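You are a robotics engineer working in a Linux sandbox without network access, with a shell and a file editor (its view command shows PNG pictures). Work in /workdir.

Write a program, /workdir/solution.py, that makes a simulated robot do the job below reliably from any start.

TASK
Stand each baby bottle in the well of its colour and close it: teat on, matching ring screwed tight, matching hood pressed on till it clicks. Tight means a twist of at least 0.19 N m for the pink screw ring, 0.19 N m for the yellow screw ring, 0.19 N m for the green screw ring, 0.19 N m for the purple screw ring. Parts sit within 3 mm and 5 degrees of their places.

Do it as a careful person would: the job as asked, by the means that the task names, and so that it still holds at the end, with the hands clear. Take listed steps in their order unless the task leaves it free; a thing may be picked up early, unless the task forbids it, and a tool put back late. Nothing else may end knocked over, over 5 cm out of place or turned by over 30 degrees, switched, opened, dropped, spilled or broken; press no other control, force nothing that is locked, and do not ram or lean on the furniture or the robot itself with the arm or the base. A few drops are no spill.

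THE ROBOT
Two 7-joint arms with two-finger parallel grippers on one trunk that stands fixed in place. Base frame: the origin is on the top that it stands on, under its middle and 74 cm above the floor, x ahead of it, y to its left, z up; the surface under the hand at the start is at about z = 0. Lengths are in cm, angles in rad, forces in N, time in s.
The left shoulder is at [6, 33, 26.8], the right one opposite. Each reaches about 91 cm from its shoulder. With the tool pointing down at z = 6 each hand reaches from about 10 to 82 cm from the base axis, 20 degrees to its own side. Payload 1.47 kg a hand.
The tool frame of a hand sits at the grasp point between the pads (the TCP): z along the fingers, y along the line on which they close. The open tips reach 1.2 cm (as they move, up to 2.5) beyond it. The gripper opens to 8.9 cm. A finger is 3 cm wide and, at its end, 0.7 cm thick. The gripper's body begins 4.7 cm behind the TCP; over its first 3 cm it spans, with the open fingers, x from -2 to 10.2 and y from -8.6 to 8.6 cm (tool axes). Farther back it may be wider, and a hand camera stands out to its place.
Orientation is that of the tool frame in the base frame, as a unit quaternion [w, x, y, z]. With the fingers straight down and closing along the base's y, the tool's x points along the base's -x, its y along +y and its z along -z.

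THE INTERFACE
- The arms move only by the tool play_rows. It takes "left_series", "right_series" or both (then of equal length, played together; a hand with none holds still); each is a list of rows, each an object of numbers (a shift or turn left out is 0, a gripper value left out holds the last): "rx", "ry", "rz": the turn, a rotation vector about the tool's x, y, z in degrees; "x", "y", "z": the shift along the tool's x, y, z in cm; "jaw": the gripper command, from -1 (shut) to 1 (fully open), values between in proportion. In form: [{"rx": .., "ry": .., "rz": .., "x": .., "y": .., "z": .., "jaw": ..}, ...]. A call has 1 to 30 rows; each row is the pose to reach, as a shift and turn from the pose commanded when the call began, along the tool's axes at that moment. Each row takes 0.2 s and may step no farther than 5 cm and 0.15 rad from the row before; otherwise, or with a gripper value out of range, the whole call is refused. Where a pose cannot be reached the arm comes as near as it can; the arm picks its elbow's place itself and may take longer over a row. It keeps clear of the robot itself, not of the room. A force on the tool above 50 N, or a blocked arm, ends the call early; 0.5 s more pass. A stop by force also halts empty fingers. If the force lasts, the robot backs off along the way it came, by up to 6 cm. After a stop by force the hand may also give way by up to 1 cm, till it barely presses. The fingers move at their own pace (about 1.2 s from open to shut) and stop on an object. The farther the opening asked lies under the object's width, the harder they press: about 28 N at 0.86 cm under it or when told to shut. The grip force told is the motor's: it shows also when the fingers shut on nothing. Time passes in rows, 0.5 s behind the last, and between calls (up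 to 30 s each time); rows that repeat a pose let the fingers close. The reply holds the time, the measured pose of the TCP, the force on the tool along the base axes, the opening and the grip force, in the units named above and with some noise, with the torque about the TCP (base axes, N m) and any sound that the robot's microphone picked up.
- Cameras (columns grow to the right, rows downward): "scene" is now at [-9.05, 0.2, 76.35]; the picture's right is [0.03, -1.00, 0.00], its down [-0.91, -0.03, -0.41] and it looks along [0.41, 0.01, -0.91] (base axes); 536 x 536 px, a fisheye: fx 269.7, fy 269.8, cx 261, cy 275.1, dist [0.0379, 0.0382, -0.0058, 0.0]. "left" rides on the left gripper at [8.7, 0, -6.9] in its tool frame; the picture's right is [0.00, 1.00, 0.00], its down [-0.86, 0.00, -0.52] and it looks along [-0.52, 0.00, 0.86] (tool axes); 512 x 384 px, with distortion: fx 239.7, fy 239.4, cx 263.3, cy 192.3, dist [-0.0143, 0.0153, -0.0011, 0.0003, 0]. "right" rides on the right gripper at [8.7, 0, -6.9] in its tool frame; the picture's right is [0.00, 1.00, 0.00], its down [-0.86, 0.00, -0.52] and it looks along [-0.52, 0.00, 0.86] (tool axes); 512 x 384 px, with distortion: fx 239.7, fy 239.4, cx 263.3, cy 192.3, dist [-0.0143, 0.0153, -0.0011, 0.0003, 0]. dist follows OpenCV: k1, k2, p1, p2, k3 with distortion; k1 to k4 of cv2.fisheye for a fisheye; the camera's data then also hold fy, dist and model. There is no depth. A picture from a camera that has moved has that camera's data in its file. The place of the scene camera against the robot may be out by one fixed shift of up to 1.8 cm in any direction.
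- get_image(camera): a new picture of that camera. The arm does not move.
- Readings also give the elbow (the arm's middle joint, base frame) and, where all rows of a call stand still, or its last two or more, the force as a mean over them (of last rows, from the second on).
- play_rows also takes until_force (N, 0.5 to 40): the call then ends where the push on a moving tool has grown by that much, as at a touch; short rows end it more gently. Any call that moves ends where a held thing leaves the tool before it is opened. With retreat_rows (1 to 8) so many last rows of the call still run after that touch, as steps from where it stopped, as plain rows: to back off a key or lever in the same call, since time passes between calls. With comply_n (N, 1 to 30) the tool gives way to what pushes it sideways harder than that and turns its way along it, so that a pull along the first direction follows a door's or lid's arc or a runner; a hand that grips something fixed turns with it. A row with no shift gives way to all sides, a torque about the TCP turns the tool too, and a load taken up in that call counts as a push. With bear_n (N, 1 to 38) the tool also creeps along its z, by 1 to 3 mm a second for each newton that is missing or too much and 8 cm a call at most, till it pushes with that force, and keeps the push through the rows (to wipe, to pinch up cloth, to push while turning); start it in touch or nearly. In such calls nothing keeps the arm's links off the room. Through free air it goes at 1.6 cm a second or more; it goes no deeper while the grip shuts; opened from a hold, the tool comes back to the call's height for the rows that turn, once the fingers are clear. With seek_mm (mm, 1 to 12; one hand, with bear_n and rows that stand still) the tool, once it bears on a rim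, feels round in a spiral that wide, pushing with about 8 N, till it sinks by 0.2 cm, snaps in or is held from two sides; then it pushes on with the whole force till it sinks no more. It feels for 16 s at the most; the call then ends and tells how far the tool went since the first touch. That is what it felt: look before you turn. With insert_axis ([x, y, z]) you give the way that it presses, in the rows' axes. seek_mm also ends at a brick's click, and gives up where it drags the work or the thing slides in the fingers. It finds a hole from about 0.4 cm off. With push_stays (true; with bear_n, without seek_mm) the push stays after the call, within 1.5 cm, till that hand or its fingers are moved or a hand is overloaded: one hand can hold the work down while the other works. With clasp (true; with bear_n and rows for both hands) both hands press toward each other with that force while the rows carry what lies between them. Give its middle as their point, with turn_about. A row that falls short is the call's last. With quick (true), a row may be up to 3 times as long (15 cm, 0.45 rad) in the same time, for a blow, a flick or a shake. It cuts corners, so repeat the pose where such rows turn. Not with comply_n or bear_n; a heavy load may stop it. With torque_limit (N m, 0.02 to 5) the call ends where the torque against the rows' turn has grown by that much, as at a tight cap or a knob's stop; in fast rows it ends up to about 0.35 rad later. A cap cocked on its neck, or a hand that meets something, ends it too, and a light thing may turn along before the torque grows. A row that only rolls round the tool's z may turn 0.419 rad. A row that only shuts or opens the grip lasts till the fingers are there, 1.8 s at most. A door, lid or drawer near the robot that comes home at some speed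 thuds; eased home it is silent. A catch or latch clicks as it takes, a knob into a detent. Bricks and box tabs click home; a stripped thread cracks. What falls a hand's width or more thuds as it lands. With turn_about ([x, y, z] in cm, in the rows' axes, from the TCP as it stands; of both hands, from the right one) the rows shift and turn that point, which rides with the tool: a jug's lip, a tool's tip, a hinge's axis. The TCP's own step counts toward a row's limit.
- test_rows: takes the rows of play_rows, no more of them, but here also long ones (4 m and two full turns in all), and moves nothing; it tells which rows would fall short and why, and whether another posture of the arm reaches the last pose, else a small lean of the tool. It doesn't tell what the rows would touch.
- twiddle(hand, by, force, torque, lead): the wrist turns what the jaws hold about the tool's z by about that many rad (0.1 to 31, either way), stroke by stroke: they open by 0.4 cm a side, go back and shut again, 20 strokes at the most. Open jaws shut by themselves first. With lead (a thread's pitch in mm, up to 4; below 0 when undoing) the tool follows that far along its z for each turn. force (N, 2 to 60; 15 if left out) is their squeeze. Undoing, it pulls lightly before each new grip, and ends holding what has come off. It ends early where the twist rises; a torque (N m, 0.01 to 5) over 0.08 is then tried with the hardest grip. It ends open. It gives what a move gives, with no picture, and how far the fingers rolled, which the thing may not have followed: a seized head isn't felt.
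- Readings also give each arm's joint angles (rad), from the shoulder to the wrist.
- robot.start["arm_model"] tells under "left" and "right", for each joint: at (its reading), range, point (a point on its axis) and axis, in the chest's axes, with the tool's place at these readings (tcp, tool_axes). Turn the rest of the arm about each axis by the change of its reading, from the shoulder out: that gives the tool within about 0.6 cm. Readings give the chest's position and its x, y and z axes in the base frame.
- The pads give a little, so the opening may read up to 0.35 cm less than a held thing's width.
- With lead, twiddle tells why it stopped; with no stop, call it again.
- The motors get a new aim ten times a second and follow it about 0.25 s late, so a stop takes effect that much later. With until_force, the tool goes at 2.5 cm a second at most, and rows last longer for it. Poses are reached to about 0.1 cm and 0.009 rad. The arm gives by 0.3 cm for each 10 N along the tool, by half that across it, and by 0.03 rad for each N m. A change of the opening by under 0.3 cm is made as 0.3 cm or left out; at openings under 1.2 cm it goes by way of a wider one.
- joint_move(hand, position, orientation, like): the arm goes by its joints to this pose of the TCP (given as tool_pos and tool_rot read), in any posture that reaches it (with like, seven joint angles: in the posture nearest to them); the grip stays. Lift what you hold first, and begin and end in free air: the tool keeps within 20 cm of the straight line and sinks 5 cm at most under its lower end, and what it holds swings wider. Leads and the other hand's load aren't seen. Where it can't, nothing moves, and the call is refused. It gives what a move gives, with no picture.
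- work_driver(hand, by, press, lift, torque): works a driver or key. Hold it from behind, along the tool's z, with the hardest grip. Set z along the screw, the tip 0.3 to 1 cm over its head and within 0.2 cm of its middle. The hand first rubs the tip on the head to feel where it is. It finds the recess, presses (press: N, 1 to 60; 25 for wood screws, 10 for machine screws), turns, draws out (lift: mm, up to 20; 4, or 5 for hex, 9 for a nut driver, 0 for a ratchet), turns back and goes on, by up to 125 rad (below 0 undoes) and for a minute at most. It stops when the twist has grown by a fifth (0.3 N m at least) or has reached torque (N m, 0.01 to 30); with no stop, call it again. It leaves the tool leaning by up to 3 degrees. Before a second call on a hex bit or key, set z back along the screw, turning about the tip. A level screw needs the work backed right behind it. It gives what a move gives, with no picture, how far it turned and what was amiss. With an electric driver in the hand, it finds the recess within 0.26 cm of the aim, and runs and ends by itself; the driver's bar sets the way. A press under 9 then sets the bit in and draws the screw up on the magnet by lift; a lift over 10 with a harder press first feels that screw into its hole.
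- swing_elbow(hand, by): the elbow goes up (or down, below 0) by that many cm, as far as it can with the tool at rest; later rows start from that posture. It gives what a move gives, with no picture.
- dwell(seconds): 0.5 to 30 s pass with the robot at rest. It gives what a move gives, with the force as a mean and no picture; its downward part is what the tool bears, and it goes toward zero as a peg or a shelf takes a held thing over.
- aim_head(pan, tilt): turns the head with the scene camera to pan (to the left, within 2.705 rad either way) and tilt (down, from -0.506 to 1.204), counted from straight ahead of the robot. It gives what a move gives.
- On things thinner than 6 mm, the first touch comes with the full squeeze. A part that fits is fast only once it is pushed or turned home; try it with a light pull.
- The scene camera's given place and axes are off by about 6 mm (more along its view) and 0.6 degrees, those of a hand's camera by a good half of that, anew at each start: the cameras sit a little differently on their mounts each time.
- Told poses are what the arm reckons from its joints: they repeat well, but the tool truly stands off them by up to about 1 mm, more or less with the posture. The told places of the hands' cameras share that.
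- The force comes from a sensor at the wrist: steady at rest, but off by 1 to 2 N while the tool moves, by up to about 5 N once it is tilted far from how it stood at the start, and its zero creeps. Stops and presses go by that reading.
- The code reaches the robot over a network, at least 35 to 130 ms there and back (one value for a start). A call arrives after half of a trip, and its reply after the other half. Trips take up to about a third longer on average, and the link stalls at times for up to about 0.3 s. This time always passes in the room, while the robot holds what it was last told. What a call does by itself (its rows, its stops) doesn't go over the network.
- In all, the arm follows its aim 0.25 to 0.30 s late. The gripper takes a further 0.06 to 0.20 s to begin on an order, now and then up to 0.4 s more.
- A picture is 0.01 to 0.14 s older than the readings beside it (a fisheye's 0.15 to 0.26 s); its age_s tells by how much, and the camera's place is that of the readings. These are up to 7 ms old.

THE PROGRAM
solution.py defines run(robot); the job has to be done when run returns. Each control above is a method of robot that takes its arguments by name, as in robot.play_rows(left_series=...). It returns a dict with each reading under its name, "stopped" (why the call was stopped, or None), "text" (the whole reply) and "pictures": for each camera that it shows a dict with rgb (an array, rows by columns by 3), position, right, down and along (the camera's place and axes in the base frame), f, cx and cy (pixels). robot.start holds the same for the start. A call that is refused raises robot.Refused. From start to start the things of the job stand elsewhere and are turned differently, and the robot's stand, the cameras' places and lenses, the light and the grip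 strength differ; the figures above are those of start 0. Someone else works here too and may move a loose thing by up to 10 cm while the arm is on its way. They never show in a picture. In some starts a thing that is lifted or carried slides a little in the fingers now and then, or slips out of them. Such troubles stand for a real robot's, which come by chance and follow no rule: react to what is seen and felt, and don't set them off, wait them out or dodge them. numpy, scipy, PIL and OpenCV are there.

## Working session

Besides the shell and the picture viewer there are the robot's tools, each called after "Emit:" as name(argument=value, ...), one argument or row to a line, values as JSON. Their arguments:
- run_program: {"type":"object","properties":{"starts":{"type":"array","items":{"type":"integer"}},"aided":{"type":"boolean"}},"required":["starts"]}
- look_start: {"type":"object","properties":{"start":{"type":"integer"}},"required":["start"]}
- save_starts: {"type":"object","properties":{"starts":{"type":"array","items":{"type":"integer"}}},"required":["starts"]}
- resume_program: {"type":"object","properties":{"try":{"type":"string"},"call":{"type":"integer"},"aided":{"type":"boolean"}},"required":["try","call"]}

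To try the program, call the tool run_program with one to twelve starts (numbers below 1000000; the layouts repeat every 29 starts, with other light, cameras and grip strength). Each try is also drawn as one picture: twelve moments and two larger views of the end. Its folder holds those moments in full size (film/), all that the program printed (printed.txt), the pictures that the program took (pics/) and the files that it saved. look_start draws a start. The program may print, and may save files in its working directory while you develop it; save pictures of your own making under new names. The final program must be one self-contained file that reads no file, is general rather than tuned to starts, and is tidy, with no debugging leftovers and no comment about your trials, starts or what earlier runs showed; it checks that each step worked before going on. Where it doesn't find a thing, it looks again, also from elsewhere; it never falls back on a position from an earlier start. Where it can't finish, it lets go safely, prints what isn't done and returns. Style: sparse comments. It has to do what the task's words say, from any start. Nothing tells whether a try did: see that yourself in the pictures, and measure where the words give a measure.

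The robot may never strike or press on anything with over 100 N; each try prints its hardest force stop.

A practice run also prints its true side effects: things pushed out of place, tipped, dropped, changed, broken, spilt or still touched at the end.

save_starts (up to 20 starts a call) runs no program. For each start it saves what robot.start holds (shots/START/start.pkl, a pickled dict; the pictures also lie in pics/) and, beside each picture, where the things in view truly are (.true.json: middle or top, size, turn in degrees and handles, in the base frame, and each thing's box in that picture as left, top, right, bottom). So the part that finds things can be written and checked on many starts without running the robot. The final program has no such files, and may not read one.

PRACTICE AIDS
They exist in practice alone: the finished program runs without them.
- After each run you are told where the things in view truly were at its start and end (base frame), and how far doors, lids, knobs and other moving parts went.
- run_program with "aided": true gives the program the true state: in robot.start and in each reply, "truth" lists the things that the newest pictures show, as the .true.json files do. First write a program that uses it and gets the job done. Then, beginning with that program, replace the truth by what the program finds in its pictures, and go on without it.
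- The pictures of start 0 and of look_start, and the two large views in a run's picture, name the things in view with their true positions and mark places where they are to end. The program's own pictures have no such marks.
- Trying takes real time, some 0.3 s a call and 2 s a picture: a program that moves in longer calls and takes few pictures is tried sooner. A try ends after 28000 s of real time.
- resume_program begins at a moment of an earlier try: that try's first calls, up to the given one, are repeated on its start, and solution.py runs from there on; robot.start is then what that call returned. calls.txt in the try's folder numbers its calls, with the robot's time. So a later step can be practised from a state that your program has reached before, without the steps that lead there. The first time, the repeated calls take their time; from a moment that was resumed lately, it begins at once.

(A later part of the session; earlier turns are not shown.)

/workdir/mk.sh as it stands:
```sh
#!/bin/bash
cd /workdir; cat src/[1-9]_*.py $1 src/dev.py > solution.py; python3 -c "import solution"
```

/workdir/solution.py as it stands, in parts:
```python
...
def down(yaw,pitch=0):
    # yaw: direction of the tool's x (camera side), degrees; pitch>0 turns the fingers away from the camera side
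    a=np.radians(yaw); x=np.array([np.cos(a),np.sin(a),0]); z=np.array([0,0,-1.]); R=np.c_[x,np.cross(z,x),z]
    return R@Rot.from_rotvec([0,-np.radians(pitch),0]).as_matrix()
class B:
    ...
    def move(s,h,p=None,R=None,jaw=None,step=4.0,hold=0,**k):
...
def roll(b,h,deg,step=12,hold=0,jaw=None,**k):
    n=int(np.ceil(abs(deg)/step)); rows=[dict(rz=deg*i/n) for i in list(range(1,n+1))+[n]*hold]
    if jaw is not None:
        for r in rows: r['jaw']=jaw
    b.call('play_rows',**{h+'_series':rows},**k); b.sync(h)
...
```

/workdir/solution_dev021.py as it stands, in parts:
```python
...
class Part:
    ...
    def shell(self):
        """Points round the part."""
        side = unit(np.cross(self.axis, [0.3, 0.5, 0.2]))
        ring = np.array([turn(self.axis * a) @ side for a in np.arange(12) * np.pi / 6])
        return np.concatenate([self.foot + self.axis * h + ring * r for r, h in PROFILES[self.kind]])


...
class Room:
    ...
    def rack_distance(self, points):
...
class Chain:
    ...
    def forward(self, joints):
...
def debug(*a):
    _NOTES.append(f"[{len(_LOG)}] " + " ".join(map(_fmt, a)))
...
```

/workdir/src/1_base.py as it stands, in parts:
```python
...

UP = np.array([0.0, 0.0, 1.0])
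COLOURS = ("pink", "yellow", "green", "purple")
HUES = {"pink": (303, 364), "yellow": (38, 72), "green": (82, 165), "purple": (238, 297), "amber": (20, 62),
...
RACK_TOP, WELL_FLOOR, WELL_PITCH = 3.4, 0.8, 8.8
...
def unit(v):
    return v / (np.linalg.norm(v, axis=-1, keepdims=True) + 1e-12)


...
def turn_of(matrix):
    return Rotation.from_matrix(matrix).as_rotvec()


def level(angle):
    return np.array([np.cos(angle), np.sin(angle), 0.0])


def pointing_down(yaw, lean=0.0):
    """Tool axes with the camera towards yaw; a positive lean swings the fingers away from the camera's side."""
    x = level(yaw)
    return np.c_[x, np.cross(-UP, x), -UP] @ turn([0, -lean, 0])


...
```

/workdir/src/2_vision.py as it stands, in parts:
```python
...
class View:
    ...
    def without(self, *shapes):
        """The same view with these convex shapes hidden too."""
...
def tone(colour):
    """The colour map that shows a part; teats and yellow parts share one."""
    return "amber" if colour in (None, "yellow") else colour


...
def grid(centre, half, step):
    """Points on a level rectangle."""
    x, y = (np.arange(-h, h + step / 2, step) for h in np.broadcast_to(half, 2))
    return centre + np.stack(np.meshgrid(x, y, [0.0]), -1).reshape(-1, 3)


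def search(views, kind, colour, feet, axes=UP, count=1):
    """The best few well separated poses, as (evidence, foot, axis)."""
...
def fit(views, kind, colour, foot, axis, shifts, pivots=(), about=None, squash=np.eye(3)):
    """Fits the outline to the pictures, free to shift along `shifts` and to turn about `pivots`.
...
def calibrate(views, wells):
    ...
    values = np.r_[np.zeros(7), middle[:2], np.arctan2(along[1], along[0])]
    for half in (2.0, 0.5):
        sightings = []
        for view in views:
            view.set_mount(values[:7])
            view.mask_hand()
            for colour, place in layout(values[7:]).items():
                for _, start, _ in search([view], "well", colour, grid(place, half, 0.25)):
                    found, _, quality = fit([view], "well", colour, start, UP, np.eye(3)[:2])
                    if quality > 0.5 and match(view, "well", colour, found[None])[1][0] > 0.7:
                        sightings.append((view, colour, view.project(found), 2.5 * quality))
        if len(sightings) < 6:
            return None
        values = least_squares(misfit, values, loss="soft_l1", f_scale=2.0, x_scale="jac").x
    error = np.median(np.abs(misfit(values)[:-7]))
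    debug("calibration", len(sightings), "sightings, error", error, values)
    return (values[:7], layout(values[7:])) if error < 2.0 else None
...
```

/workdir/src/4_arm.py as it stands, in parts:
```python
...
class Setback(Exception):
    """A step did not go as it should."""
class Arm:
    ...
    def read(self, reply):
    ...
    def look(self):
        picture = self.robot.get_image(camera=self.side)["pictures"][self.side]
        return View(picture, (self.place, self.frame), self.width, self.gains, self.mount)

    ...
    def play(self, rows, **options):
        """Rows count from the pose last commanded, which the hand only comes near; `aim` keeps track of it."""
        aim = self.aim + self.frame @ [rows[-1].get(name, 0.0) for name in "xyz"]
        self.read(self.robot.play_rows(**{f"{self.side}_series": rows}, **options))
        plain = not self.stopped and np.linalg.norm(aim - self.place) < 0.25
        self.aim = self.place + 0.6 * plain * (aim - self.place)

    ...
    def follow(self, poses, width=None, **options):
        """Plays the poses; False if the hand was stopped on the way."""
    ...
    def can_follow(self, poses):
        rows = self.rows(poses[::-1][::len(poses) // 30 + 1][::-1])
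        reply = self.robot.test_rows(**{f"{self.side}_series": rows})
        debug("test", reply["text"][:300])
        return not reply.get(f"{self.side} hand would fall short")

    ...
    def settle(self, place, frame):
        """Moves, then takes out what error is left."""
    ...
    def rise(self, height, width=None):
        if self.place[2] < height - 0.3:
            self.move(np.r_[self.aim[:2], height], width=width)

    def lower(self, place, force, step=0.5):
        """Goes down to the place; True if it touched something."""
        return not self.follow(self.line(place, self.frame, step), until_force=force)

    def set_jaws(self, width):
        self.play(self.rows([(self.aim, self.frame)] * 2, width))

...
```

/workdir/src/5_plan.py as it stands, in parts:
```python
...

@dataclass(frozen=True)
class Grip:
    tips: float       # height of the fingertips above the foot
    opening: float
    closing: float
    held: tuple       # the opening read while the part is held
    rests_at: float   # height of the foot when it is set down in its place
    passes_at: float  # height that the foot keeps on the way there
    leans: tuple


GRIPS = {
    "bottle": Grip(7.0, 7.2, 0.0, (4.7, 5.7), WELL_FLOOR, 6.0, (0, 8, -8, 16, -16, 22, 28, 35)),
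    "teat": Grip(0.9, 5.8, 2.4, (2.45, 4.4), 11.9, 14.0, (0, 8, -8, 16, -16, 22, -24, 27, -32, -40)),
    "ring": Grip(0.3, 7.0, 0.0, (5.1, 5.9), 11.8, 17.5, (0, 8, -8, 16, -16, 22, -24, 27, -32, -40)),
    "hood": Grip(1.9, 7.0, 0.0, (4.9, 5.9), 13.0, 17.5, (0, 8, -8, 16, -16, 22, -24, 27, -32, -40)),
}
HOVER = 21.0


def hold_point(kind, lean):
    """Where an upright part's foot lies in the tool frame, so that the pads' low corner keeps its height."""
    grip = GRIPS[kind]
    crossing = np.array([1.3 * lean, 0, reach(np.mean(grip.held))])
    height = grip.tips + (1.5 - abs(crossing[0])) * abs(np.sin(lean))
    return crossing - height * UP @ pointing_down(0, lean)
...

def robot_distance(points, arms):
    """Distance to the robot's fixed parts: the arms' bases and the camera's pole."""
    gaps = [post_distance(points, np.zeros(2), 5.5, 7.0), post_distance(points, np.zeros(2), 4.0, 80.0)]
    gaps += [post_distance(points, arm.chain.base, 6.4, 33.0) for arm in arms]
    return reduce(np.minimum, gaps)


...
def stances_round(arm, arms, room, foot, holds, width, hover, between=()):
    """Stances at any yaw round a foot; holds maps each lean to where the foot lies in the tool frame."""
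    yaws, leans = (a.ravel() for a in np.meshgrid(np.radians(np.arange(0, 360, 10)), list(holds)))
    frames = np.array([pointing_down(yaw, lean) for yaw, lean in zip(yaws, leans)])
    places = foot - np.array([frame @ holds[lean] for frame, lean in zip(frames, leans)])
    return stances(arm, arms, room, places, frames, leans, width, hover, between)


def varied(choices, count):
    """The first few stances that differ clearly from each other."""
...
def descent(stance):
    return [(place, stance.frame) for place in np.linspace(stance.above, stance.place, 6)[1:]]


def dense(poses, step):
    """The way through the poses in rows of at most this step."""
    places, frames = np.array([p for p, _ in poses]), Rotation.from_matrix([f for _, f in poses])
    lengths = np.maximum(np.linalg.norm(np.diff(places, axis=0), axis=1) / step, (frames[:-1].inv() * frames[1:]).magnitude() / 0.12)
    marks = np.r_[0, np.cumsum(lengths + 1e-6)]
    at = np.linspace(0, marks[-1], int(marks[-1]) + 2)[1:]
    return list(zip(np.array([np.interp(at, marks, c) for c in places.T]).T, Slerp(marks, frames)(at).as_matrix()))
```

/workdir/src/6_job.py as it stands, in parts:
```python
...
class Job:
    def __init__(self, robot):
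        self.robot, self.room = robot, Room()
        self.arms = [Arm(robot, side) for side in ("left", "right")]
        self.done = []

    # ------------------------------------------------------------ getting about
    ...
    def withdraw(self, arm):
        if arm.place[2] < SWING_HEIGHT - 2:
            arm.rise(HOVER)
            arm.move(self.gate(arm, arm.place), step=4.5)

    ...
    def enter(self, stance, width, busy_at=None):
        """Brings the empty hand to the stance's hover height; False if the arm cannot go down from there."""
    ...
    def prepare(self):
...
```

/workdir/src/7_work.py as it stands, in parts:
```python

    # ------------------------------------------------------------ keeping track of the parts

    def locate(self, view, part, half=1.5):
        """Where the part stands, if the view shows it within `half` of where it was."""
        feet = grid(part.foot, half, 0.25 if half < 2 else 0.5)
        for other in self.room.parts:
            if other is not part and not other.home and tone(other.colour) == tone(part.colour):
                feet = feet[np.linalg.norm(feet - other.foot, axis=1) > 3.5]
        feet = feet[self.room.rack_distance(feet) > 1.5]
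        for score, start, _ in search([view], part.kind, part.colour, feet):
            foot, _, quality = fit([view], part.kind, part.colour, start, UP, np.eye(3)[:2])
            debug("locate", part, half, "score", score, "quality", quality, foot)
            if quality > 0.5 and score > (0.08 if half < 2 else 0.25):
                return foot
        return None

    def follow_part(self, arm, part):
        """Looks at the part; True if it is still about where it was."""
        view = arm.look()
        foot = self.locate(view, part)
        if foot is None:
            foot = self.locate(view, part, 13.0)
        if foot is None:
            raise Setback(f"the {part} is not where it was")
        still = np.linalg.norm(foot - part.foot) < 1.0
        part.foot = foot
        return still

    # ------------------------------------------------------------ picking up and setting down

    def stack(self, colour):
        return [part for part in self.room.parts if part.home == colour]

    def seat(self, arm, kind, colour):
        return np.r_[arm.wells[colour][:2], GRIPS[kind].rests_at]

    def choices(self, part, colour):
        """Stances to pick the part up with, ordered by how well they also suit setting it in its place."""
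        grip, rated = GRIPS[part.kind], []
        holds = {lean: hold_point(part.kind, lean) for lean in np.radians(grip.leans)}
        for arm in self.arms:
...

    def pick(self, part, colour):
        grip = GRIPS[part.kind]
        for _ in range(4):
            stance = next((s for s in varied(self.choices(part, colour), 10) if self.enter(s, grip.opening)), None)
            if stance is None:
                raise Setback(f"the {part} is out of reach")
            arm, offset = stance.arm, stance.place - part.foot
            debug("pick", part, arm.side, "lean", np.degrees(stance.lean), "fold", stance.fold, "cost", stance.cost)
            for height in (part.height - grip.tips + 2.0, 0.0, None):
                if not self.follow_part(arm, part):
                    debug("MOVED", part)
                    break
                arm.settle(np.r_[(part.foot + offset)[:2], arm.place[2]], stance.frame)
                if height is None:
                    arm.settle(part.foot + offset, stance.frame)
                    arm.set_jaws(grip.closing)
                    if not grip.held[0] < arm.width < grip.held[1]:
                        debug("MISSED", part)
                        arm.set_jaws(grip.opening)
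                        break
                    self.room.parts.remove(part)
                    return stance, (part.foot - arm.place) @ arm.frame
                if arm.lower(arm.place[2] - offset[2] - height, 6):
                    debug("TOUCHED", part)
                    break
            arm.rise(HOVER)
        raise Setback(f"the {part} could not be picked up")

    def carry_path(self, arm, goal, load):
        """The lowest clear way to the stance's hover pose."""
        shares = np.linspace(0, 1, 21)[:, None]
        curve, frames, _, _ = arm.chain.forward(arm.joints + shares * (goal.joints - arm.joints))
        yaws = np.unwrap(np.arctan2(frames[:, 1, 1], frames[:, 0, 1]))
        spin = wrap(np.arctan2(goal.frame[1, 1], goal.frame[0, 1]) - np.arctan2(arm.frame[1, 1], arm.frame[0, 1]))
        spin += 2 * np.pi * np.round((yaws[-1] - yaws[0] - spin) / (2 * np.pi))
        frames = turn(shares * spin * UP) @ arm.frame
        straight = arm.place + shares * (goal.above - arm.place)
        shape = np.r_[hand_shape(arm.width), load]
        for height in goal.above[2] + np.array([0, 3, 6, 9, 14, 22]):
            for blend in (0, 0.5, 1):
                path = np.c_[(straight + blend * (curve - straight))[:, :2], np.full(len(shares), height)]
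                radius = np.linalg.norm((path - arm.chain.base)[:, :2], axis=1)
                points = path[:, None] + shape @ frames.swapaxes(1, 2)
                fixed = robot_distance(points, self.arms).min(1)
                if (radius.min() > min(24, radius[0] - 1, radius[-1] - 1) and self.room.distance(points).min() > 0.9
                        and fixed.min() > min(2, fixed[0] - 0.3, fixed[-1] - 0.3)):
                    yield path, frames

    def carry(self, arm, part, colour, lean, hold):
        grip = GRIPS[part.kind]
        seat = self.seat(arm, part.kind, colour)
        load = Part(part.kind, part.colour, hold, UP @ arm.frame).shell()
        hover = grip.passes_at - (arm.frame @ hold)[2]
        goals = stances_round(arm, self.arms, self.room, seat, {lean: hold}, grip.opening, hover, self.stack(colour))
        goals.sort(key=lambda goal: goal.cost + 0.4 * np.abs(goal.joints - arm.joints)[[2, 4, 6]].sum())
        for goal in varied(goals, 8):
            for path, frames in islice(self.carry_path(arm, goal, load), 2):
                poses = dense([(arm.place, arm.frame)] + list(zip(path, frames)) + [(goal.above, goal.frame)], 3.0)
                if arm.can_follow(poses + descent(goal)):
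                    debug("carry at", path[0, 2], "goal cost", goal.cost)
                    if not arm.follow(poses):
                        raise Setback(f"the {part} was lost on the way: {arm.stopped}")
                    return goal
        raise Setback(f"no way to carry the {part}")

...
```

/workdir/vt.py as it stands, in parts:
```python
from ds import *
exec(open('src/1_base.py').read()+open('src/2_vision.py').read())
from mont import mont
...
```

```bash
cd /workdir; python3 - <<'E'
s=open('src/2_vision.py').read()
s=s.replace('fit([view], "well", colour, start, UP, np.eye(3)[:2])','fit([view], "well", colour, start, UP, LEVEL)')
open('src/2_vision.py','w').write(s)
s=open('src/1_base.py').read()
s=s.replace('UP = np.array([0.0, 0.0, 1.0])\n','UP, LEVEL = np.eye(3)[2], np.eye(3)[:2]\n')
open('src/1_base.py','w').write(s)
s=open('src/5_plan.py').read()
a=s.index('@dataclass(frozen=True)'); b=s.index('HOVER =')
s=s[:a]+'''@dataclass(frozen=True)
class Grip:
    tips: float       # height of the fingertips above the foot
    opening: float
    closing: float
    held: tuple       # the opening read while the part is held
    passes_at: float  # height that the foot keeps on the way to its place
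    aims_at: float    # its height for the last look
    rests_at: float   # its height when it has been set down there
    leeway: float     # how much higher it may come to rest
    push: float
    leans: tuple


LEANS = (0, 8, -8, 16, -16, 22, -24, 27, -32, -40)
GRIPS = {
    "bottle": Grip(7.0, 7.2, 0.0, (4.7, 5.7), 6.0, 4.4, WELL_FLOOR, 0.8, 9.0, (0, 8, -8, 16, -16, 22, 28, 35)),
    "teat": Grip(0.9, 5.8, 2.4, (2.45, 4.4), 14.0, 13.1, 11.9, 0.13, 2.5, LEANS),
    "ring": Grip(0.3, 7.0, 0.0, (5.1, 5.9), 17.5, 17.0, 11.85, 0.3, 4.0, LEANS),
    "hood": Grip(1.9, 7.0, 0.0, (4.9, 5.9), 17.5, 17.0, 13.0, 0.3, 4.0, LEANS),
}
'''+s[b:]
s=s.replace('''def robot_distance(''','''@dataclass
class Grasp:
    """A part in a hand, with its foot and axis in the tool frame."""
    arm: Arm
    part: Part
    foot: np.ndarray
    axis: np.ndarray

    @property
    def lean(self):
        """The hand's lean at which the part is upright."""
        return np.arctan2(-self.axis[0], -self.axis[2])

    @property
    def pose(self):
        return Part(self.part.kind, self.part.colour, self.arm.place + self.arm.frame @ self.foot, self.arm.frame @ self.axis)

    def upright_at(self, foot):
        """The hand's pose that stands the part there."""
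        across = self.arm.frame[:, 1]
        frame = pointing_down(np.arctan2(across[0], -across[1]), self.lean)
        return foot - frame @ self.foot, frame


def robot_distance(''')
open('src/5_plan.py','w').write(s)

s=open('src/7_work.py').read()
a=s.index('    def carry_path('); b=s.index('    def carry(')
carry_path=s[a:b]
a=s.index('    def stack('); b=s.index('    def pick(')
choices=s[a:b].replace("np.r_[arm.wells[colour][:2], GRIPS[kind].rests_at]","np.r_[(arm.wells[colour] + self.play[colour])[:2], GRIPS[kind].rests_at]")
open('src/7_work.py','w').write('''
    # ------------------------------------------------------------ keeping track of the parts

    def locate(self, view, part, half=1.5):
        """Where the part stands, if the view shows it within `half` of where it was."""
        feet = grid(part.foot, half, 0.25 if half < 2 else 0.5)
        for other in self.room.parts:
            if other is not part and not other.home and tone(other.colour) == tone(part.colour):
                feet = feet[np.linalg.norm(feet - other.foot, axis=1) > 3.5]
        feet = feet[self.room.rack_distance(feet) > 1.5]
        for score, start, _ in search([view], part.kind, part.colour, feet):
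            foot, _, quality = fit([view], part.kind, part.colour, start, UP, LEVEL)
            debug("locate", part, half, "score", score, "quality", quality, foot)
            if quality > 0.5 and score > (0.08 if half < 2 else 0.25):
                return foot
        return None

    def follow_part(self, arm, part):
        """Looks at the part; True if it is still about where it was."""
        view = arm.look()
        foot = self.locate(view, part)
        if foot is None:
            foot = self.locate(view, part, 13.0)
        if foot is None:
            raise Setback(f"the {part} is not where it was")
        still = np.linalg.norm(foot - part.foot) < 1.0
        part.foot = foot
        return still

    def inspect(self, grasp, view, resting=False):
        """Finds how the part lies in the hand."""
        arm, pose = grasp.arm, grasp.pose
        across = arm.frame[:, 1]
        ahead = np.cross(UP, across)
        squash = np.eye(3) - np.outer(across, across) * (1 - arm.width / 3.5) * (pose.kind == "teat")
        shifts, pivots = ([0.3 * ahead, 0.05 * across], ()) if resting else ([0.1 * ahead, 0.05 * across, 0.2 * UP], 0.03 * across)
        foot, axis, quality = fit([view], pose.kind, pose.colour, pose.foot, pose.axis, shifts, pivots,
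                                  arm.place + arm.frame[:, 2] * 1.5, squash)
        debug("in hand", pose, "quality", quality, "shift", (foot - pose.foot) @ arm.frame, "pivot",
              np.degrees(np.cross(pose.axis, axis) @ across), "foot", foot)
        if quality > 0.35:
            grasp.foot, grasp.axis = (foot - arm.place) @ arm.frame, axis @ arm.frame
        return quality

    def sight_seat(self, arm, view, colour):
        """Corrects the place of the well, or of the bottle that stands in it."""
        if self.stack(colour):
            kind, start = "bottle", np.r_[self.seat(arm, "bottle", colour)[:2], WELL_FLOOR]
        else:
            kind, start = "well", arm.wells[colour]
        foot, _, quality = fit([view], kind, colour, start, UP, 0.1 * LEVEL)
        debug("seat", kind, colour, "quality", quality, "shift", foot - start, foot)
        if quality > 0.35 and np.linalg.norm((foot - arm.wells[colour])[:2]) < 0.5:
            self.play[colour] = (foot - arm.wells[colour]) * [1, 1, 0]

    # ------------------------------------------------------------ picking up and setting down

'''+choices+'''    def pick(self, part, colour):
        grip = GRIPS[part.kind]
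        for _ in range(4):
            stance = next((s for s in varied(self.choices(part, colour), 14) if self.enter(s, grip.opening)), None)
            if stance is None:
                raise Setback(f"the {part} is out of reach")
            arm, offset = stance.arm, stance.place - part.foot
            debug("pick", part, arm.side, "lean", np.degrees(stance.lean), "fold", stance.fold, "cost", stance.cost)
            for height in (part.height - grip.tips + 1.5, 0.0):
                if not self.follow_part(arm, part):
                    debug("MOVED", part)
                    break
                arm.settle(np.r_[(part.foot + offset)[:2], arm.aim[2]], stance.frame)
                if arm.lower(part.foot + offset + UP * height, 6):
                    debug("TOUCHED", part)
                    break
            else:
                arm.set_jaws(grip.closing)
                grasp = Grasp(arm, part, (part.foot - arm.place) @ arm.frame * [1, 0, 1], UP @ arm.frame)
                if grip.held[0] < arm.width < grip.held[1] and self.inspect(grasp, arm.look(), resting=True) > 0.35:
                    self.room.parts.remove(part)
                    return grasp
                debug("MISSED", part)
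                arm.set_jaws(grip.opening)
            arm.rise(HOVER)
        raise Setback(f"the {part} could not be picked up")

'''+carry_path+'''    def carry(self, grasp, colour):
        arm, kind = grasp.arm, grasp.part.kind
        grip, load = GRIPS[kind], Part(kind, None, grasp.foot, grasp.axis).shell()
        hover = grip.passes_at - (arm.frame @ grasp.foot)[2]
        goals = stances_round(arm, self.arms, self.room, self.seat(arm, kind, colour), {grasp.lean: grasp.foot},
                              grip.opening, hover, self.stack(colour))
        goals.sort(key=lambda goal: goal.cost + 0.4 * np.abs(goal.joints - arm.joints)[[2, 4, 6]].sum())
        for goal in varied(goals, 8):
            for path, frames in islice(self.carry_path(arm, goal, load), 2):
                poses = dense([(arm.place, arm.frame)] + list(zip(path, frames)) + [(goal.above, goal.frame)], 3.0)
                if arm.can_follow(poses + descent(goal)):
                    debug("carry at", path[0, 2], "goal cost", goal.cost)
                    if not arm.follow(poses) or not grip.held[0] < arm.width < grip.held[1]:
                        raise Setback(f"the {grasp.part} was lost on the way: {arm.stopped}")
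                    return
        raise Setback(f"no way to carry the {grasp.part}")

    def insert(self, grasp, colour):
        """Lowers the part into its place; it is let go only once it has gone all the way down."""
        arm, part = grasp.arm, grasp.part
        grip = GRIPS[part.kind]
        for attempt in range(6):
            view = arm.look()
            self.inspect(grasp, view)
            self.sight_seat(arm, view.without(grasp.pose.shell()), colour)
            seat = self.seat(arm, part.kind, colour) + level(2.4 * attempt) * 0.06 * max(attempt - 1, 0)
            arm.settle(*grasp.upright_at(np.r_[seat[:2], grip.aims_at]))
            touched = arm.lower(grasp.upright_at(seat - UP * 0.5)[0], grip.push, 0.25)
            high = grasp.pose.foot[2] - seat[2]
            debug("put", part, touched, "high", high, "off", grasp.pose.foot - seat, arm.force)
            if touched and high < grip.leeway:
                break
            arm.move(grasp.upright_at(np.r_[seat[:2], grip.aims_at])[0])
        else:
            raise Setback(f"the {part} does not go into its place")
        if part.kind == "hood":
            arm.lower(arm.place - UP * 1.4, 17, 0.1)
            debug("hood", arm.place, "heard" in arm.text)
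        self.inspect(grasp, arm.look())
        part.foot, part.axis, part.home = seat, UP, colour
        self.room.parts.append(part)
        arm.set_jaws(grip.opening)
        arm.rise(HOVER + 2)
        view = arm.look()
        self.sight_seat(arm, view, colour)
        debug("check", fit([view], part.kind, part.colour, seat, UP, 0.2 * LEVEL, 0.1 * LEVEL))

    def bring(self, part, colour):
        grasp = self.pick(part, colour)
        self.carry(grasp, colour)
        self.insert(grasp, colour)

    # ------------------------------------------------------------ closing a bottle

    def over_bottle(self, colour, height, width):
        return [stance for arm in self.arms for stance in
                stances_round(arm, self.arms, self.room, np.r_[self.seat(arm, "ring", colour)[:2], height],
                              {0.0: np.zeros(3)}, width, HOVER + 1, self.stack(colour))]

    def screw(self, colour):
        choices = [s for s in self.over_bottle(colour, 14.3, 7.0) if s.fold == 0]
        arm = choices[0].arm
        sign = np.sign(arm.chain.forward(choices[0].joints[None])[3][0, 6, 2])
        stance = max((s for s in choices if s.arm is arm), key=lambda s: s.joints[6] * sign)
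        if not self.enter(stance, 7.0):
            raise Setback("no way to screw")
        self.sight_seat(arm, arm.look(), colour)
        spot = self.seat(arm, "ring", colour) * [1, 1, 0]
        span = 5.2
        inward = unit(arm.chain.base - spot)
        for stroke, (height, press) in enumerate([(14.3, 11), (14.0, 11), (13.8, 11), (15.0, 37), (15.0, 37)]):
            arm.settle(spot + UP * height, stance.frame)
            arm.set_jaws(4.0)
            debug("stroke", stroke, "width", arm.width, arm.place)
            if press < 20:
                arm.roll(span, 0.3, bear_n=press, torque_limit=0.25)
            else:
                arm.play([{"z": 0.0}] * 6, bear_n=press)
                debug("  pressed", arm.place - spot, arm.force, arm.torque, "inward", inward)
                arm.roll(1.2, 0.06, bear_n=press, torque_limit=0.35)
            debug("  turned", arm.stopped, arm.place - spot, arm.force, arm.torque, arm.width)
            done = turn_of(stance.frame.T @ arm.frame)[2] % (2 * np.pi)
            arm.move(arm.place + UP * (press * 0.045), width=None)
            arm.set_jaws(7.0)
            arm.move(spot + UP * 17.0)
            arm.roll(-done, 0.4)
        arm.rise(HOVER + 3)
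        arm.look()

    def press(self, colour):
        stance = self.over_bottle(colour, 19.6, 1.0)[0]
        if not self.enter(stance, 0.0):
            raise Setback("no way to press")
        arm = stance.arm
        arm.settle(stance.above, stance.frame)
        arm.set_jaws(0)
        arm.lower(stance.place - UP, 3, 0.25)
        debug("hood touch", arm.place, arm.force, "heard" in arm.text)
        arm.lower(arm.place - UP * 1.6, 24, 0.1)
        debug("hood press", arm.place, arm.force, "heard" in arm.text)
        arm.rise(HOVER + 3)
        arm.look()

    def work(self):
        for kind in ("bottle", "teat", "ring", "hood"):
            for colour in COLOURS:
                try:
                    loose = [p for p in self.room.parts if p.kind == kind and p.colour in (None, colour) and not p.home]
                    part = max(loose, key=lambda p: p.foot[1])
                    debug("=====", colour, kind)
                    self.bring(part, colour)
                    if kind == "ring":
                        self.screw(colour)
                    if kind == "hood":
                        self.press(colour)
                except Setback as setback:
                    print(colour, kind, setback)
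                    debug("SETBACK", setback)
                    for arm in self.arms:
                        if arm.parked is None:
                            arm.look()
                            self.withdraw(arm)
                            arm.look()
                    return


def run(robot):
    job = Job(robot)
    job.prepare()
    job.work()
''')
s=open('src/6_job.py').read()
s=s.replace("        self.done = []\n","        self.play = {colour: np.zeros(3) for colour in COLOURS}\n")
open('src/6_job.py','w').write(s)
E
./mk.sh; python3 -c "
import solution as s,numpy as np
F=s.pointing_down(.7,.3); a=F[:,1]; print(np.arctan2(a[0],-a[1])); ax=s.UP@F; print(np.arctan2(-ax[0],-ax[2]))"
```

```text
0.7
0.30000000000000004
```

Emit:
run_program(
  starts=[0],
  aided=true,
)

```text
start 0: the program ran to its end; ended at 770 s after 467 calls; force stops 0; side effects: none; picture: runs/023_start0/film.png
truly, at the start (base frame, cm): pink baby bottle middle [52.7, -27.6, 5.8], turned 43.0 degrees; bottle teat middle [21.4, 38.7, 2.2], turned -135.0 degrees; yellow baby bottle middle [32.6, 26.2, 5.8], turned -28.0 degrees; bottle teat middle [18.7, -21.4, 2.2], turned -134.0 degrees; green baby bottle middle [9.5, -11.4, 5.8], turned 1.0 degrees; bottle teat middle [33.0, -10.7, 2.2], turned -52.0 degrees; purple baby bottle middle [41.8, 19.4, 5.8], turned 0.0 degrees; bottle teat middle [8.3, 18.9, 2.2], turned 135.0 degrees; pink screw ring middle [35.6, -20.5, 0.9], turned 109.0 degrees; pink bottle hood middle [32.7, 14.9, 2.3], turned -77.0 degrees; yellow screw ring middle [30.2, -42.7, 0.9], turned 113.0 degrees; yellow bottle hood middle [42.4, 6.7, 2.3], turned -77.0 degrees; green screw ring middle [34.3, 2.3, 0.9], turned -90.0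 degrees; green bottle hood middle [42.3, -48.3, 2.3], turned 76.0 degrees; purple screw ring middle [17.9, 28.8, 0.9], turned 16.0 degrees; purple bottle hood middle [43.0, -3.4, 2.3], turned -75.0 degrees
truly, at the end (base frame, cm): pink baby bottle middle [25.0, 13.1, 6.6], turned 98.0 degrees; bottle teat middle [24.9, 13.2, 14.1], turned 150.0 degrees; yellow baby bottle middle [24.9, 4.3, 6.6], turned -72.0 degrees; bottle teat middle [24.9, -13.1, 14.1], turned -122.0 degrees; green baby bottle middle [24.9, -3.7, 7.2], turned -3.0 degrees; bottle teat middle [24.7, -2.5, 14.5], turned -54.0 degrees; purple baby bottle middle [25.0, -13.1, 6.6], turned -49.0 degrees; bottle teat middle [24.9, 4.2, 14.1], turned 96.0 degrees; pink screw ring middle [25.0, 13.1, 12.1], turned -37.0 degrees; pink bottle hood middle [32.7, 14.9, 2.3], turned -77.0 degrees; yellow screw ring middle [24.9, 4.3, 12.1], turned -10.0 degrees; yellow bottle hood middle [42.4, 6.7, 2.3], turned -77.0 degrees; green screw ring middle [24.8, -2.9, 12.6], turned 26.0 degrees; green bottle hood middle [42.3, -48.3, 2.3], turned 76.0 degrees; purple screw ring middle [25.0, -13.1, 12.7], turned -24.0 degrees; purple bottle hood middle [43.0, -3.4, 2.3], turned -75.0 degrees
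purple ring no way to screw
```

```bash
cd /workdir; ls runs | tail -3; sed -n '/=====/,$p' runs/023_start0/notes.txt | grep -v " test \|locate" | cut -c1-170
```

```text
021_start0
022_start0
023_start0
[44] ===== pink bottle
[49] pick pink bottle right lean 0.00 fold 0 cost 0.07
[57] in hand pink bottle quality 0.87 shift [-0.05  0.    0.  ] pivot 0.00 foot [ 52.46 -27.75   0.  ]
[58] carry at 15.31 goal cost 0.14
[60] in hand pink bottle quality 0.87 shift [ 0.21 -0.01 -0.03] pivot 1.47 foot [25.21 13.11  5.97]
[60] seat well pink quality 0.97 shift [0.03 0.04 0.  ] [25.03 13.04  3.4 ]
[62] put pink bottle True high 0.08 off [0.02 0.04 0.08] [0.7 0.4 0.4]
[63] in hand pink bottle quality 0.71 shift [0.12 0.01 0.05] pivot 0.68 foot [25.17 13.12  0.83]
[66] seat bottle pink quality 0.50 shift [-0.13 -0.    0.  ] [24.91 13.03  0.8 ]
[66] check ([25.06 13.12  0.8 ], [-0.02 -0.01  1.  ], 0.56)
[66] ===== yellow bottle
[71] pick yellow bottle left lean 0.00 fold 0 cost 0.14
[79] in hand yellow bottle quality 0.92 shift [-0.06 -0.   -0.  ] pivot 0.00 foot [32.42 26.1   0.  ]
[80] carry at 24.25 goal cost 0.10
[82] in hand yellow bottle quality 0.82 shift [0.26 0.   0.02] pivot 1.62 foot [25.08  4.62  6.01]
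[82] seat well yellow quality 0.99 shift [-0.01  0.03  0.  ] [24.95  4.45  3.4 ]
[84] put yellow bottle True high 0.03 off [-0.01 -0.05  0.03] [ 0.2 -0.1  0.9]
[85] in hand yellow bottle quality 0.63 shift [0.17 0.01 0.04] pivot 1.00 foot [25.06  4.53  0.79]
[88] seat bottle yellow quality 0.46 shift [-0.01 -0.12  0.  ] [24.94  4.34  0.8 ]
[88] check ([24.97  4.5   0.8 ], [-0.   -0.02  1.  ], 0.46)
[88] ===== green bottle
[93] pick green bottle left lean -8.00 fold 0 cost 0.83
[100] in hand green bottle quality 0.97 shift [-0.02  0.02 -0.  ] pivot 0.00 foot [  9.56 -11.42   0.  ]
[101] carry at 15.48 goal cost 0.72
[103] in hand green bottle quality 0.95 shift [ 0.14 -0.01  0.04] pivot 1.09 foot [24.93 -4.45  6.04]
[103] seat well green quality 0.97 shift [-0.05  0.01  0.  ] [24.96 -4.37  3.4 ]
[106] put green bottle True high 0.02 off [ 0.06 -0.1   0.02] [0.7 0.2 1.1]
[107] in hand green bottle quality 0.80 shift [0.11 0.01 0.04] pivot 0.77 foot [24.95 -4.56  0.8 ]
[110] seat bottle green quality 0.69 shift [0.05 0.04 0.  ] [25.   -4.33  0.8 ]
[110] check ([24.89 -4.39  0.8 ], [0.01 0.01 1.  ], 0.69)
[110] ===== purple bottle
[114] pick purple bottle left lean 0.00 fold 0 cost 0.00
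[122] in hand purple bottle quality 0.92 shift [-0.03  0.02 -0.  ] pivot 0.00 foot [41.58 19.36  0.  ]
[123] carry at 15.24 goal cost 0.15
[125] in hand purple bottle quality 0.92 shift [ 0.22 -0.02  0.08] pivot 1.24 foot [ 24.98 -13.42   5.93]
[125] seat well purple quality 0.97 shift [-0.08 -0.03  0.  ] [ 24.98 -13.21   3.4 ]
[127] put purple bottle False high -0.06 off [ 0.06 -0.09 -0.06] [-0.4  1.3  7.2]
[129] in hand purple bottle quality 0.93 shift [ 0.16 -0.   -0.04] pivot 1.20 foot [ 24.94 -13.35   4.01]
[129] seat well purple quality 0.96 shift [-0.11  0.01  0.  ] [ 24.95 -13.17   3.4 ]
[131] put purple bottle True high 0.01 off [ 0.05 -0.03  0.01] [ 0.2 -0.6  1.1]
[132] in hand purple bottle quality 0.85 shift [0.18 0.02 0.02] pivot 1.11 foot [ 24.99 -13.38   0.78]
[135] seat bottle purple quality 0.75 shift [0.08 0.13 0.  ] [ 25.03 -13.04   0.8 ]
[135] check ([ 24.87 -13.17   0.8 ], [0.02 0.02 1.  ], 0.76)
[135] ===== pink teat
[137] refused it found no way there; nothing moved
[154] pick teat left lean 16.00 fold 0 cost 3.10
[162] in hand teat quality 1.00 shift [ 0.03 -0.02 -0.01] pivot 0.00 foot [21.31 38.77 -0.  ]
[163] carry at 18.62 goal cost 1.51
[165] in hand teat quality 1.00 shift [-0.01  0.04 -0.  ] pivot 0.04 foot [24.69 13.23 14.76]
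[165] seat bottle pink quality 0.72 shift [ 0.01 -0.05  0.  ] [24.81 13.21  0.8 ]
[167] put teat True high -0.02 off [ 0.02 -0.05 -0.02] [0.6 0.3 0.5]
[168] in hand teat quality 1.00 shift [ 0.03  0.01 -0.02] pivot 0.29 foot [24.84 13.13 11.89]
[171] seat bottle pink quality 0.76 shift [ 0.03 -0.    0.  ] [24.84 13.21  0.8 ]
[171] check ([24.84 13.16 11.9 ], [-0.01  0.02  1.  ], 1.00)
[171] ===== yellow teat
[176] pick teat right lean -8.00 fold 0 cost 2.61
[184] in hand teat quality 1.00 shift [-0.   -0.01 -0.  ] pivot 0.00 foot [ 8.37 18.74 -0.  ]
[185] carry at 18.50 goal cost 0.71
[187] in hand teat quality 0.82 shift [ 0.1  -0.02 -0.06] pivot 1.04 foot [24.95  4.24 14.89]
[187] seat bottle yellow quality 0.64 shift [0.   0.06 0.  ] [24.98  4.17  0.8 ]
[189] put teat True high 0.03 off [0.08 0.13 0.03] [0.2 0.2 0.4]
[190] in hand teat quality 0.95 shift [-0.01 -0.02 -0.06] pivot 0.03 foot [25.06  4.27 11.99]
[193] seat bottle yellow quality 0.65 shift [-0.04  0.05  0.  ] [24.94  4.22  0.8 ]
[193] check ([25.1   4.15 11.9 ], [-0.   -0.05  1.  ], 0.97)
[193] ===== green teat
[197] pick teat right lean 8.00 fold 0 cost 1.46
[205] in hand teat quality 0.51 shift [ 0.06  0.01 -0.01] pivot 0.00 foot [ 32.99 -10.85  -0.  ]
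[206] carry at 18.48 goal cost 0.71
[208] in hand teat quality 1.00 shift [-0.02  0.01 -0.07] pivot 0.12 foot [24.93 -4.52 14.99]
[208] seat bottle green quality 0.71 shift [0.01 0.05 0.  ] [24.98 -4.5   0.8 ]
[210] put teat True high 0.09 off [ 0.02 -0.    0.09] [ 0.2  0.  -0.1]
[211] in hand teat quality 1.00 shift [ 0.   -0.03  0.05] pivot 0.08 foot [24.98 -4.48 11.93]
[214] seat bottle green quality 0.75 shift [0.01 0.02 0.  ] [24.99 -4.49  0.8 ]
[214] check ([24.96 -4.5  11.9 ], [-0.02 -0.01  1.  ], 0.88)
[214] ===== purple teat
[219] pick teat left lean 0.00 fold 0 cost 1.49
[227] in hand teat quality 1.00 shift [0.03 0.   0.  ] pivot 0.00 foot [ 18.67 -21.39  -0.  ]
[228] carry at 18.24 goal cost 0.16
[230] in hand teat quality 0.98 shift [-0.03  0.    0.04] pivot -0.26 foot [ 24.99 -12.94  14.8 ]
[230] seat bottle purple quality 0.86 shift [0.01 0.01 0.  ] [ 25.04 -13.02   0.8 ]
[232] put teat True high -0.05 off [ 0.06 -0.03 -0.05] [ 0.5 -0.5  1.7]
[233] in hand teat quality 1.00 shift [ 0.01  0.01 -0.02] pivot 0.13 foot [ 25.09 -13.07  11.87]
[236] seat bottle purple quality 0.75 shift [-0.02  0.02  0.  ] [ 25.02 -13.     0.8 ]
[236] check ([ 25.05 -13.07  11.9 ], [0.01 0.01 1.  ], 0.95)
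[236] ===== pink ring
[241] pick pink ring right lean 0.00 fold 0 cost 0.07
[249] in hand pink ring quality 1.00 shift [0.02 0.02 0.  ] pivot 0.00 foot [ 35.57 -20.61  -0.  ]
[250] carry at 20.01 goal cost 0.18
[252] in hand pink ring quality 1.00 shift [-0.08 -0.    0.  ] pivot -0.51 foot [25.   12.95 17.55]
[252] seat bottle pink quality 0.79 shift [-0.09 -0.05  0.  ] [24.86 12.93  0.8 ]
[254] put pink ring True high 0.54 off [ 0.09 -0.    0.54] [-0.1  0.3  0. ]
[256] in hand pink ring quality 1.00 shift [-0.02 -0.02  0.01] pivot -0.81 foot [24.77 12.84 16.92]
[256] seat bottle pink quality 0.82 shift [-0.02  0.03  0.  ] [24.85 12.96  0.8 ]
[258] put pink ring True high -0.05 off [ 0.06  0.06 -0.05] [0.6 0.6 0.3]
[259] in hand pink ring quality 0.80 shift [0.01 0.01 0.01] pivot -0.61 foot [24.92 13.03 11.78]
[262] seat bottle pink quality 0.49 shift [0.05 0.09 0.  ] [24.89 13.05  0.8 ]
[262] check ([24.93 13.08 11.85], [0.02 0.04 1.  ], 0.88)
[268] seat bottle pink quality 0.71 shift [0.06 0.   0.  ] [24.85 13.29  0.8 ]
[270] stroke 0 width 5.49 [24.81 13.31 14.35]
[271]   turned None [ 0.1  -0.09 13.97] [ 0.1  0.7 10.8] [0.18 0.07 0.  ] 5.49
[277] stroke 1 width 5.43 [24.83 13.27 13.97]
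[278]   turned None [ 0.13 -0.15 13.6 ] [-0.4 -0.2 10.4] [0.09 0.17 0.03] 5.41
[284] stroke 2 width 5.41 [24.79 13.34 13.77]
[285]   turned None [ 0.15 -0.17 13.73] [-0.3  1.3 11.5] [0.19 0.14 0.01] 5.41
[291] stroke 3 width 4.73 [24.81 13.26 15.01]
[292]   pressed [ 0.31 -0.3  14.81] [-4.   7.1 36.6] [0.15 0.65 0.  ] inward [-0.69  0.72  0.  ]
[293]   turned stopped in row 6 (left hand): the torque grew by the amount asked; the commanded pose is now the measured one [ 0.33 -0.18 14.85] [-0.3  0.6  1.8] [-0.05  
[299] stroke 4 width 4.84 [24.85 13.31 14.99]
[300]   pressed [ 0.38 -0.47 14.85] [-3.7  5.7 37.7] [ 0.08  0.43 -0.07] inward [-0.69  0.72  0.  ]
[301]   turned stopped in row 3 (left hand): the torque grew by the amount asked; the commanded pose is now the measured one [ 0.29 -0.36 14.84] [-0.6  1.7  3.1] [0.03 0.
[307] ===== yellow ring
[312] pick yellow ring right lean 0.00 fold 0 cost 0.70
[321] in hand yellow ring quality 1.00 shift [-0.03 -0.03 -0.  ] pivot 0.00 foot [ 30.13 -42.71   0.  ]
[322] carry at 20.00 goal cost 0.03
[324] in hand yellow ring quality 0.77 shift [ 0.09 -0.01 -0.01] pivot -0.73 foot [24.71  4.27 17.45]
[324] seat bottle yellow quality 0.66 shift [ 0.06 -0.06  0.  ] [25.    4.16  0.8 ]
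[326] put yellow ring True high -0.02 off [-0.04 -0.05 -0.02] [ 0.2 -0.6  0.1]
[327] in hand yellow ring quality 0.88 shift [ 0.02 -0.02 -0.01] pivot 0.20 foot [24.94  4.11 11.84]
[330] seat bottle yellow quality 0.61 shift [-0.07 -0.02  0.  ] [24.93  4.14  0.8 ]
[330] check ([24.93  4.13 11.85], [-0.02  0.04  1.  ], 0.86)
[336] seat bottle yellow quality 0.62 shift [ 0.02 -0.04  0.  ] [24.92  4.33  0.8 ]
[338] stroke 0 width 5.51 [24.91  4.35 14.3 ]
[339]   turned None [ 0.15 -0.06 13.89] [ 0.9  2.8 10.2] [0.17 0.06 0.01] 5.51
[345] stroke 1 width 5.51 [24.94  4.35 14.01]
[346]   turned None [ 0.14 -0.09 13.7 ] [ 2.2  3.3 10.9] [ 0.17 -0.08  0.02] 5.51
[352] stroke 2 width 5.56 [24.89  4.36 13.82]
[353]   turned None [ 0.11 -0.09 13.68] [ 0.1  3.9 10.9] [0.25 0.1  0.02] 5.56
[359] stroke 3 width 4.84 [24.92  4.36 15.01]
[360]   pressed [ 0.26 -0.33 14.85] [-4.2  7.1 36.1] [ 0.18  0.41 -0.06] inward [-0.55  0.83  0.  ]
[361]   turned stopped in row 12 (left hand): the torque grew by the amount asked; the commanded pose is now the measured one [ 0.08 -0.49 14.81] [-0.7  0.7  3.7] [0.07 0
[367] stroke 4 width 4.73 [24.91  4.37 15.02]
[368]   pressed [ 0.31 -0.35 14.83] [-4.2  7.5 37. ] [ 0.21  0.55 -0.15] inward [-0.55  0.83  0.  ]
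[369]   turned stopped in row 3 (left hand): the torque grew by the amount asked; the commanded pose is now the measured one [ 0.29 -0.31 14.85] [-0.7  1.1  3.2] [ 0.15  
[375] ===== green ring
[379] pick green ring left lean 8.00 fold 0 cost 0.73
[387] in hand green ring quality 0.95 shift [-0.    0.01  0.  ] pivot 0.00 foot [34.27  2.3  -0.  ]
[388] carry at 20.21 goal cost 0.71
[390] in hand green ring quality 1.00 shift [-0.03  0.01 -0.04] pivot 0.02 foot [24.97 -4.24 17.56]
[390] seat bottle green quality 0.75 shift [0.01 0.   0.  ] [25.04 -4.26  0.8 ]
[392] put green ring True high -0.08 off [-0.02  0.04 -0.08] [0.5 0.  1. ]
[393] in hand green ring quality 0.79 shift [-0.    0.02  0.04] pivot -0.11 foot [24.99 -4.23 11.73]
[396] seat bottle green quality 0.79 shift [-0.01  0.03  0.  ] [25.03 -4.23  0.8 ]
[396] check ([25.05 -4.27 11.85], [-0. -0.  1.], 0.94)
[401] seat bottle green quality 0.71 shift [-0.03  0.    0.  ] [25.   -4.23  0.8 ]
[403] stroke 0 width 5.49 [24.99 -4.2  14.27]
[404]   turned None [ 0.09 -0.23 13.82] [-0.2  1.1 11.4] [0.07 0.09 0.01] 5.41
[410] stroke 1 width 5.36 [24.94 -4.27 13.95]
[411]   turned None [ 0.09 -0.14 13.64] [0.  1.8 9.9] [0.13 0.08 0.03] 5.36
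[417] stroke 2 width 5.41 [24.97 -4.24 13.79]
[418]   turned None [ 0.1  -0.21 13.75] [ 0.1  0.5 10.7] [ 0.24 -0.04  0.01] 5.41
[424] stroke 3 width 4.73 [24.93 -4.21 15.01]
[425]   pressed [ 0.23 -0.44 14.85] [-3.8  7.6 36.1] [0.24 0.32 0.08] inward [-0.45  0.89  0.  ]
[426]   turned stopped in row 8 (left hand): the torque grew by the amount asked; the commanded pose is now the measured one [ 0.15 -0.35 14.89] [-0.2  1.7  3.9] [ 0.16  
[432] stroke 4 width 4.76 [24.98 -4.27 14.99]
[433]   pressed [ 0.27 -0.57 14.88] [-4.8  6.7 36. ] [0.2  0.46 0.06] inward [-0.45  0.89  0.  ]
[434]   turned stopped in row 3 (left hand): the torque grew by the amount asked; the commanded pose is now the measured one [ 0.17 -0.5  14.87] [-0.2  1.6  3.7] [ 0.11  
[440] ===== purple ring
[445] pick purple ring right lean 8.00 fold 0 cost 2.78
[453] in hand purple ring quality 1.00 shift [ 0.05  0.02 -0.01] pivot 0.00 foot [17.99 28.62 -0.  ]
[454] carry at 20.16 goal cost 0.79
[456] in hand purple ring quality 1.00 shift [-0.02  0.01  0.05] pivot -0.00 foot [ 24.7  -13.23  17.34]
[456] seat bottle purple quality 0.74 shift [0.07 0.07 0.  ] [ 24.98 -13.16   0.8 ]
[458] put purple ring True high -0.07 off [-0.07 -0.05 -0.07] [ 0.2 -0.7 -0.4]
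[459] in hand purple ring quality 0.81 shift [-0.02  0.02 -0.02] pivot 0.17 foot [ 24.89 -13.2   11.81]
[462] seat bottle purple quality 0.82 shift [-0.1  -0.03  0.  ] [ 24.88 -13.19   0.8 ]
[462] check ([ 24.87 -13.24  11.85], [ 0.02 -0.02  1.  ], 0.94)
[465] refused it found no way there; nothing moved
[465] SETBACK no way to screw
```

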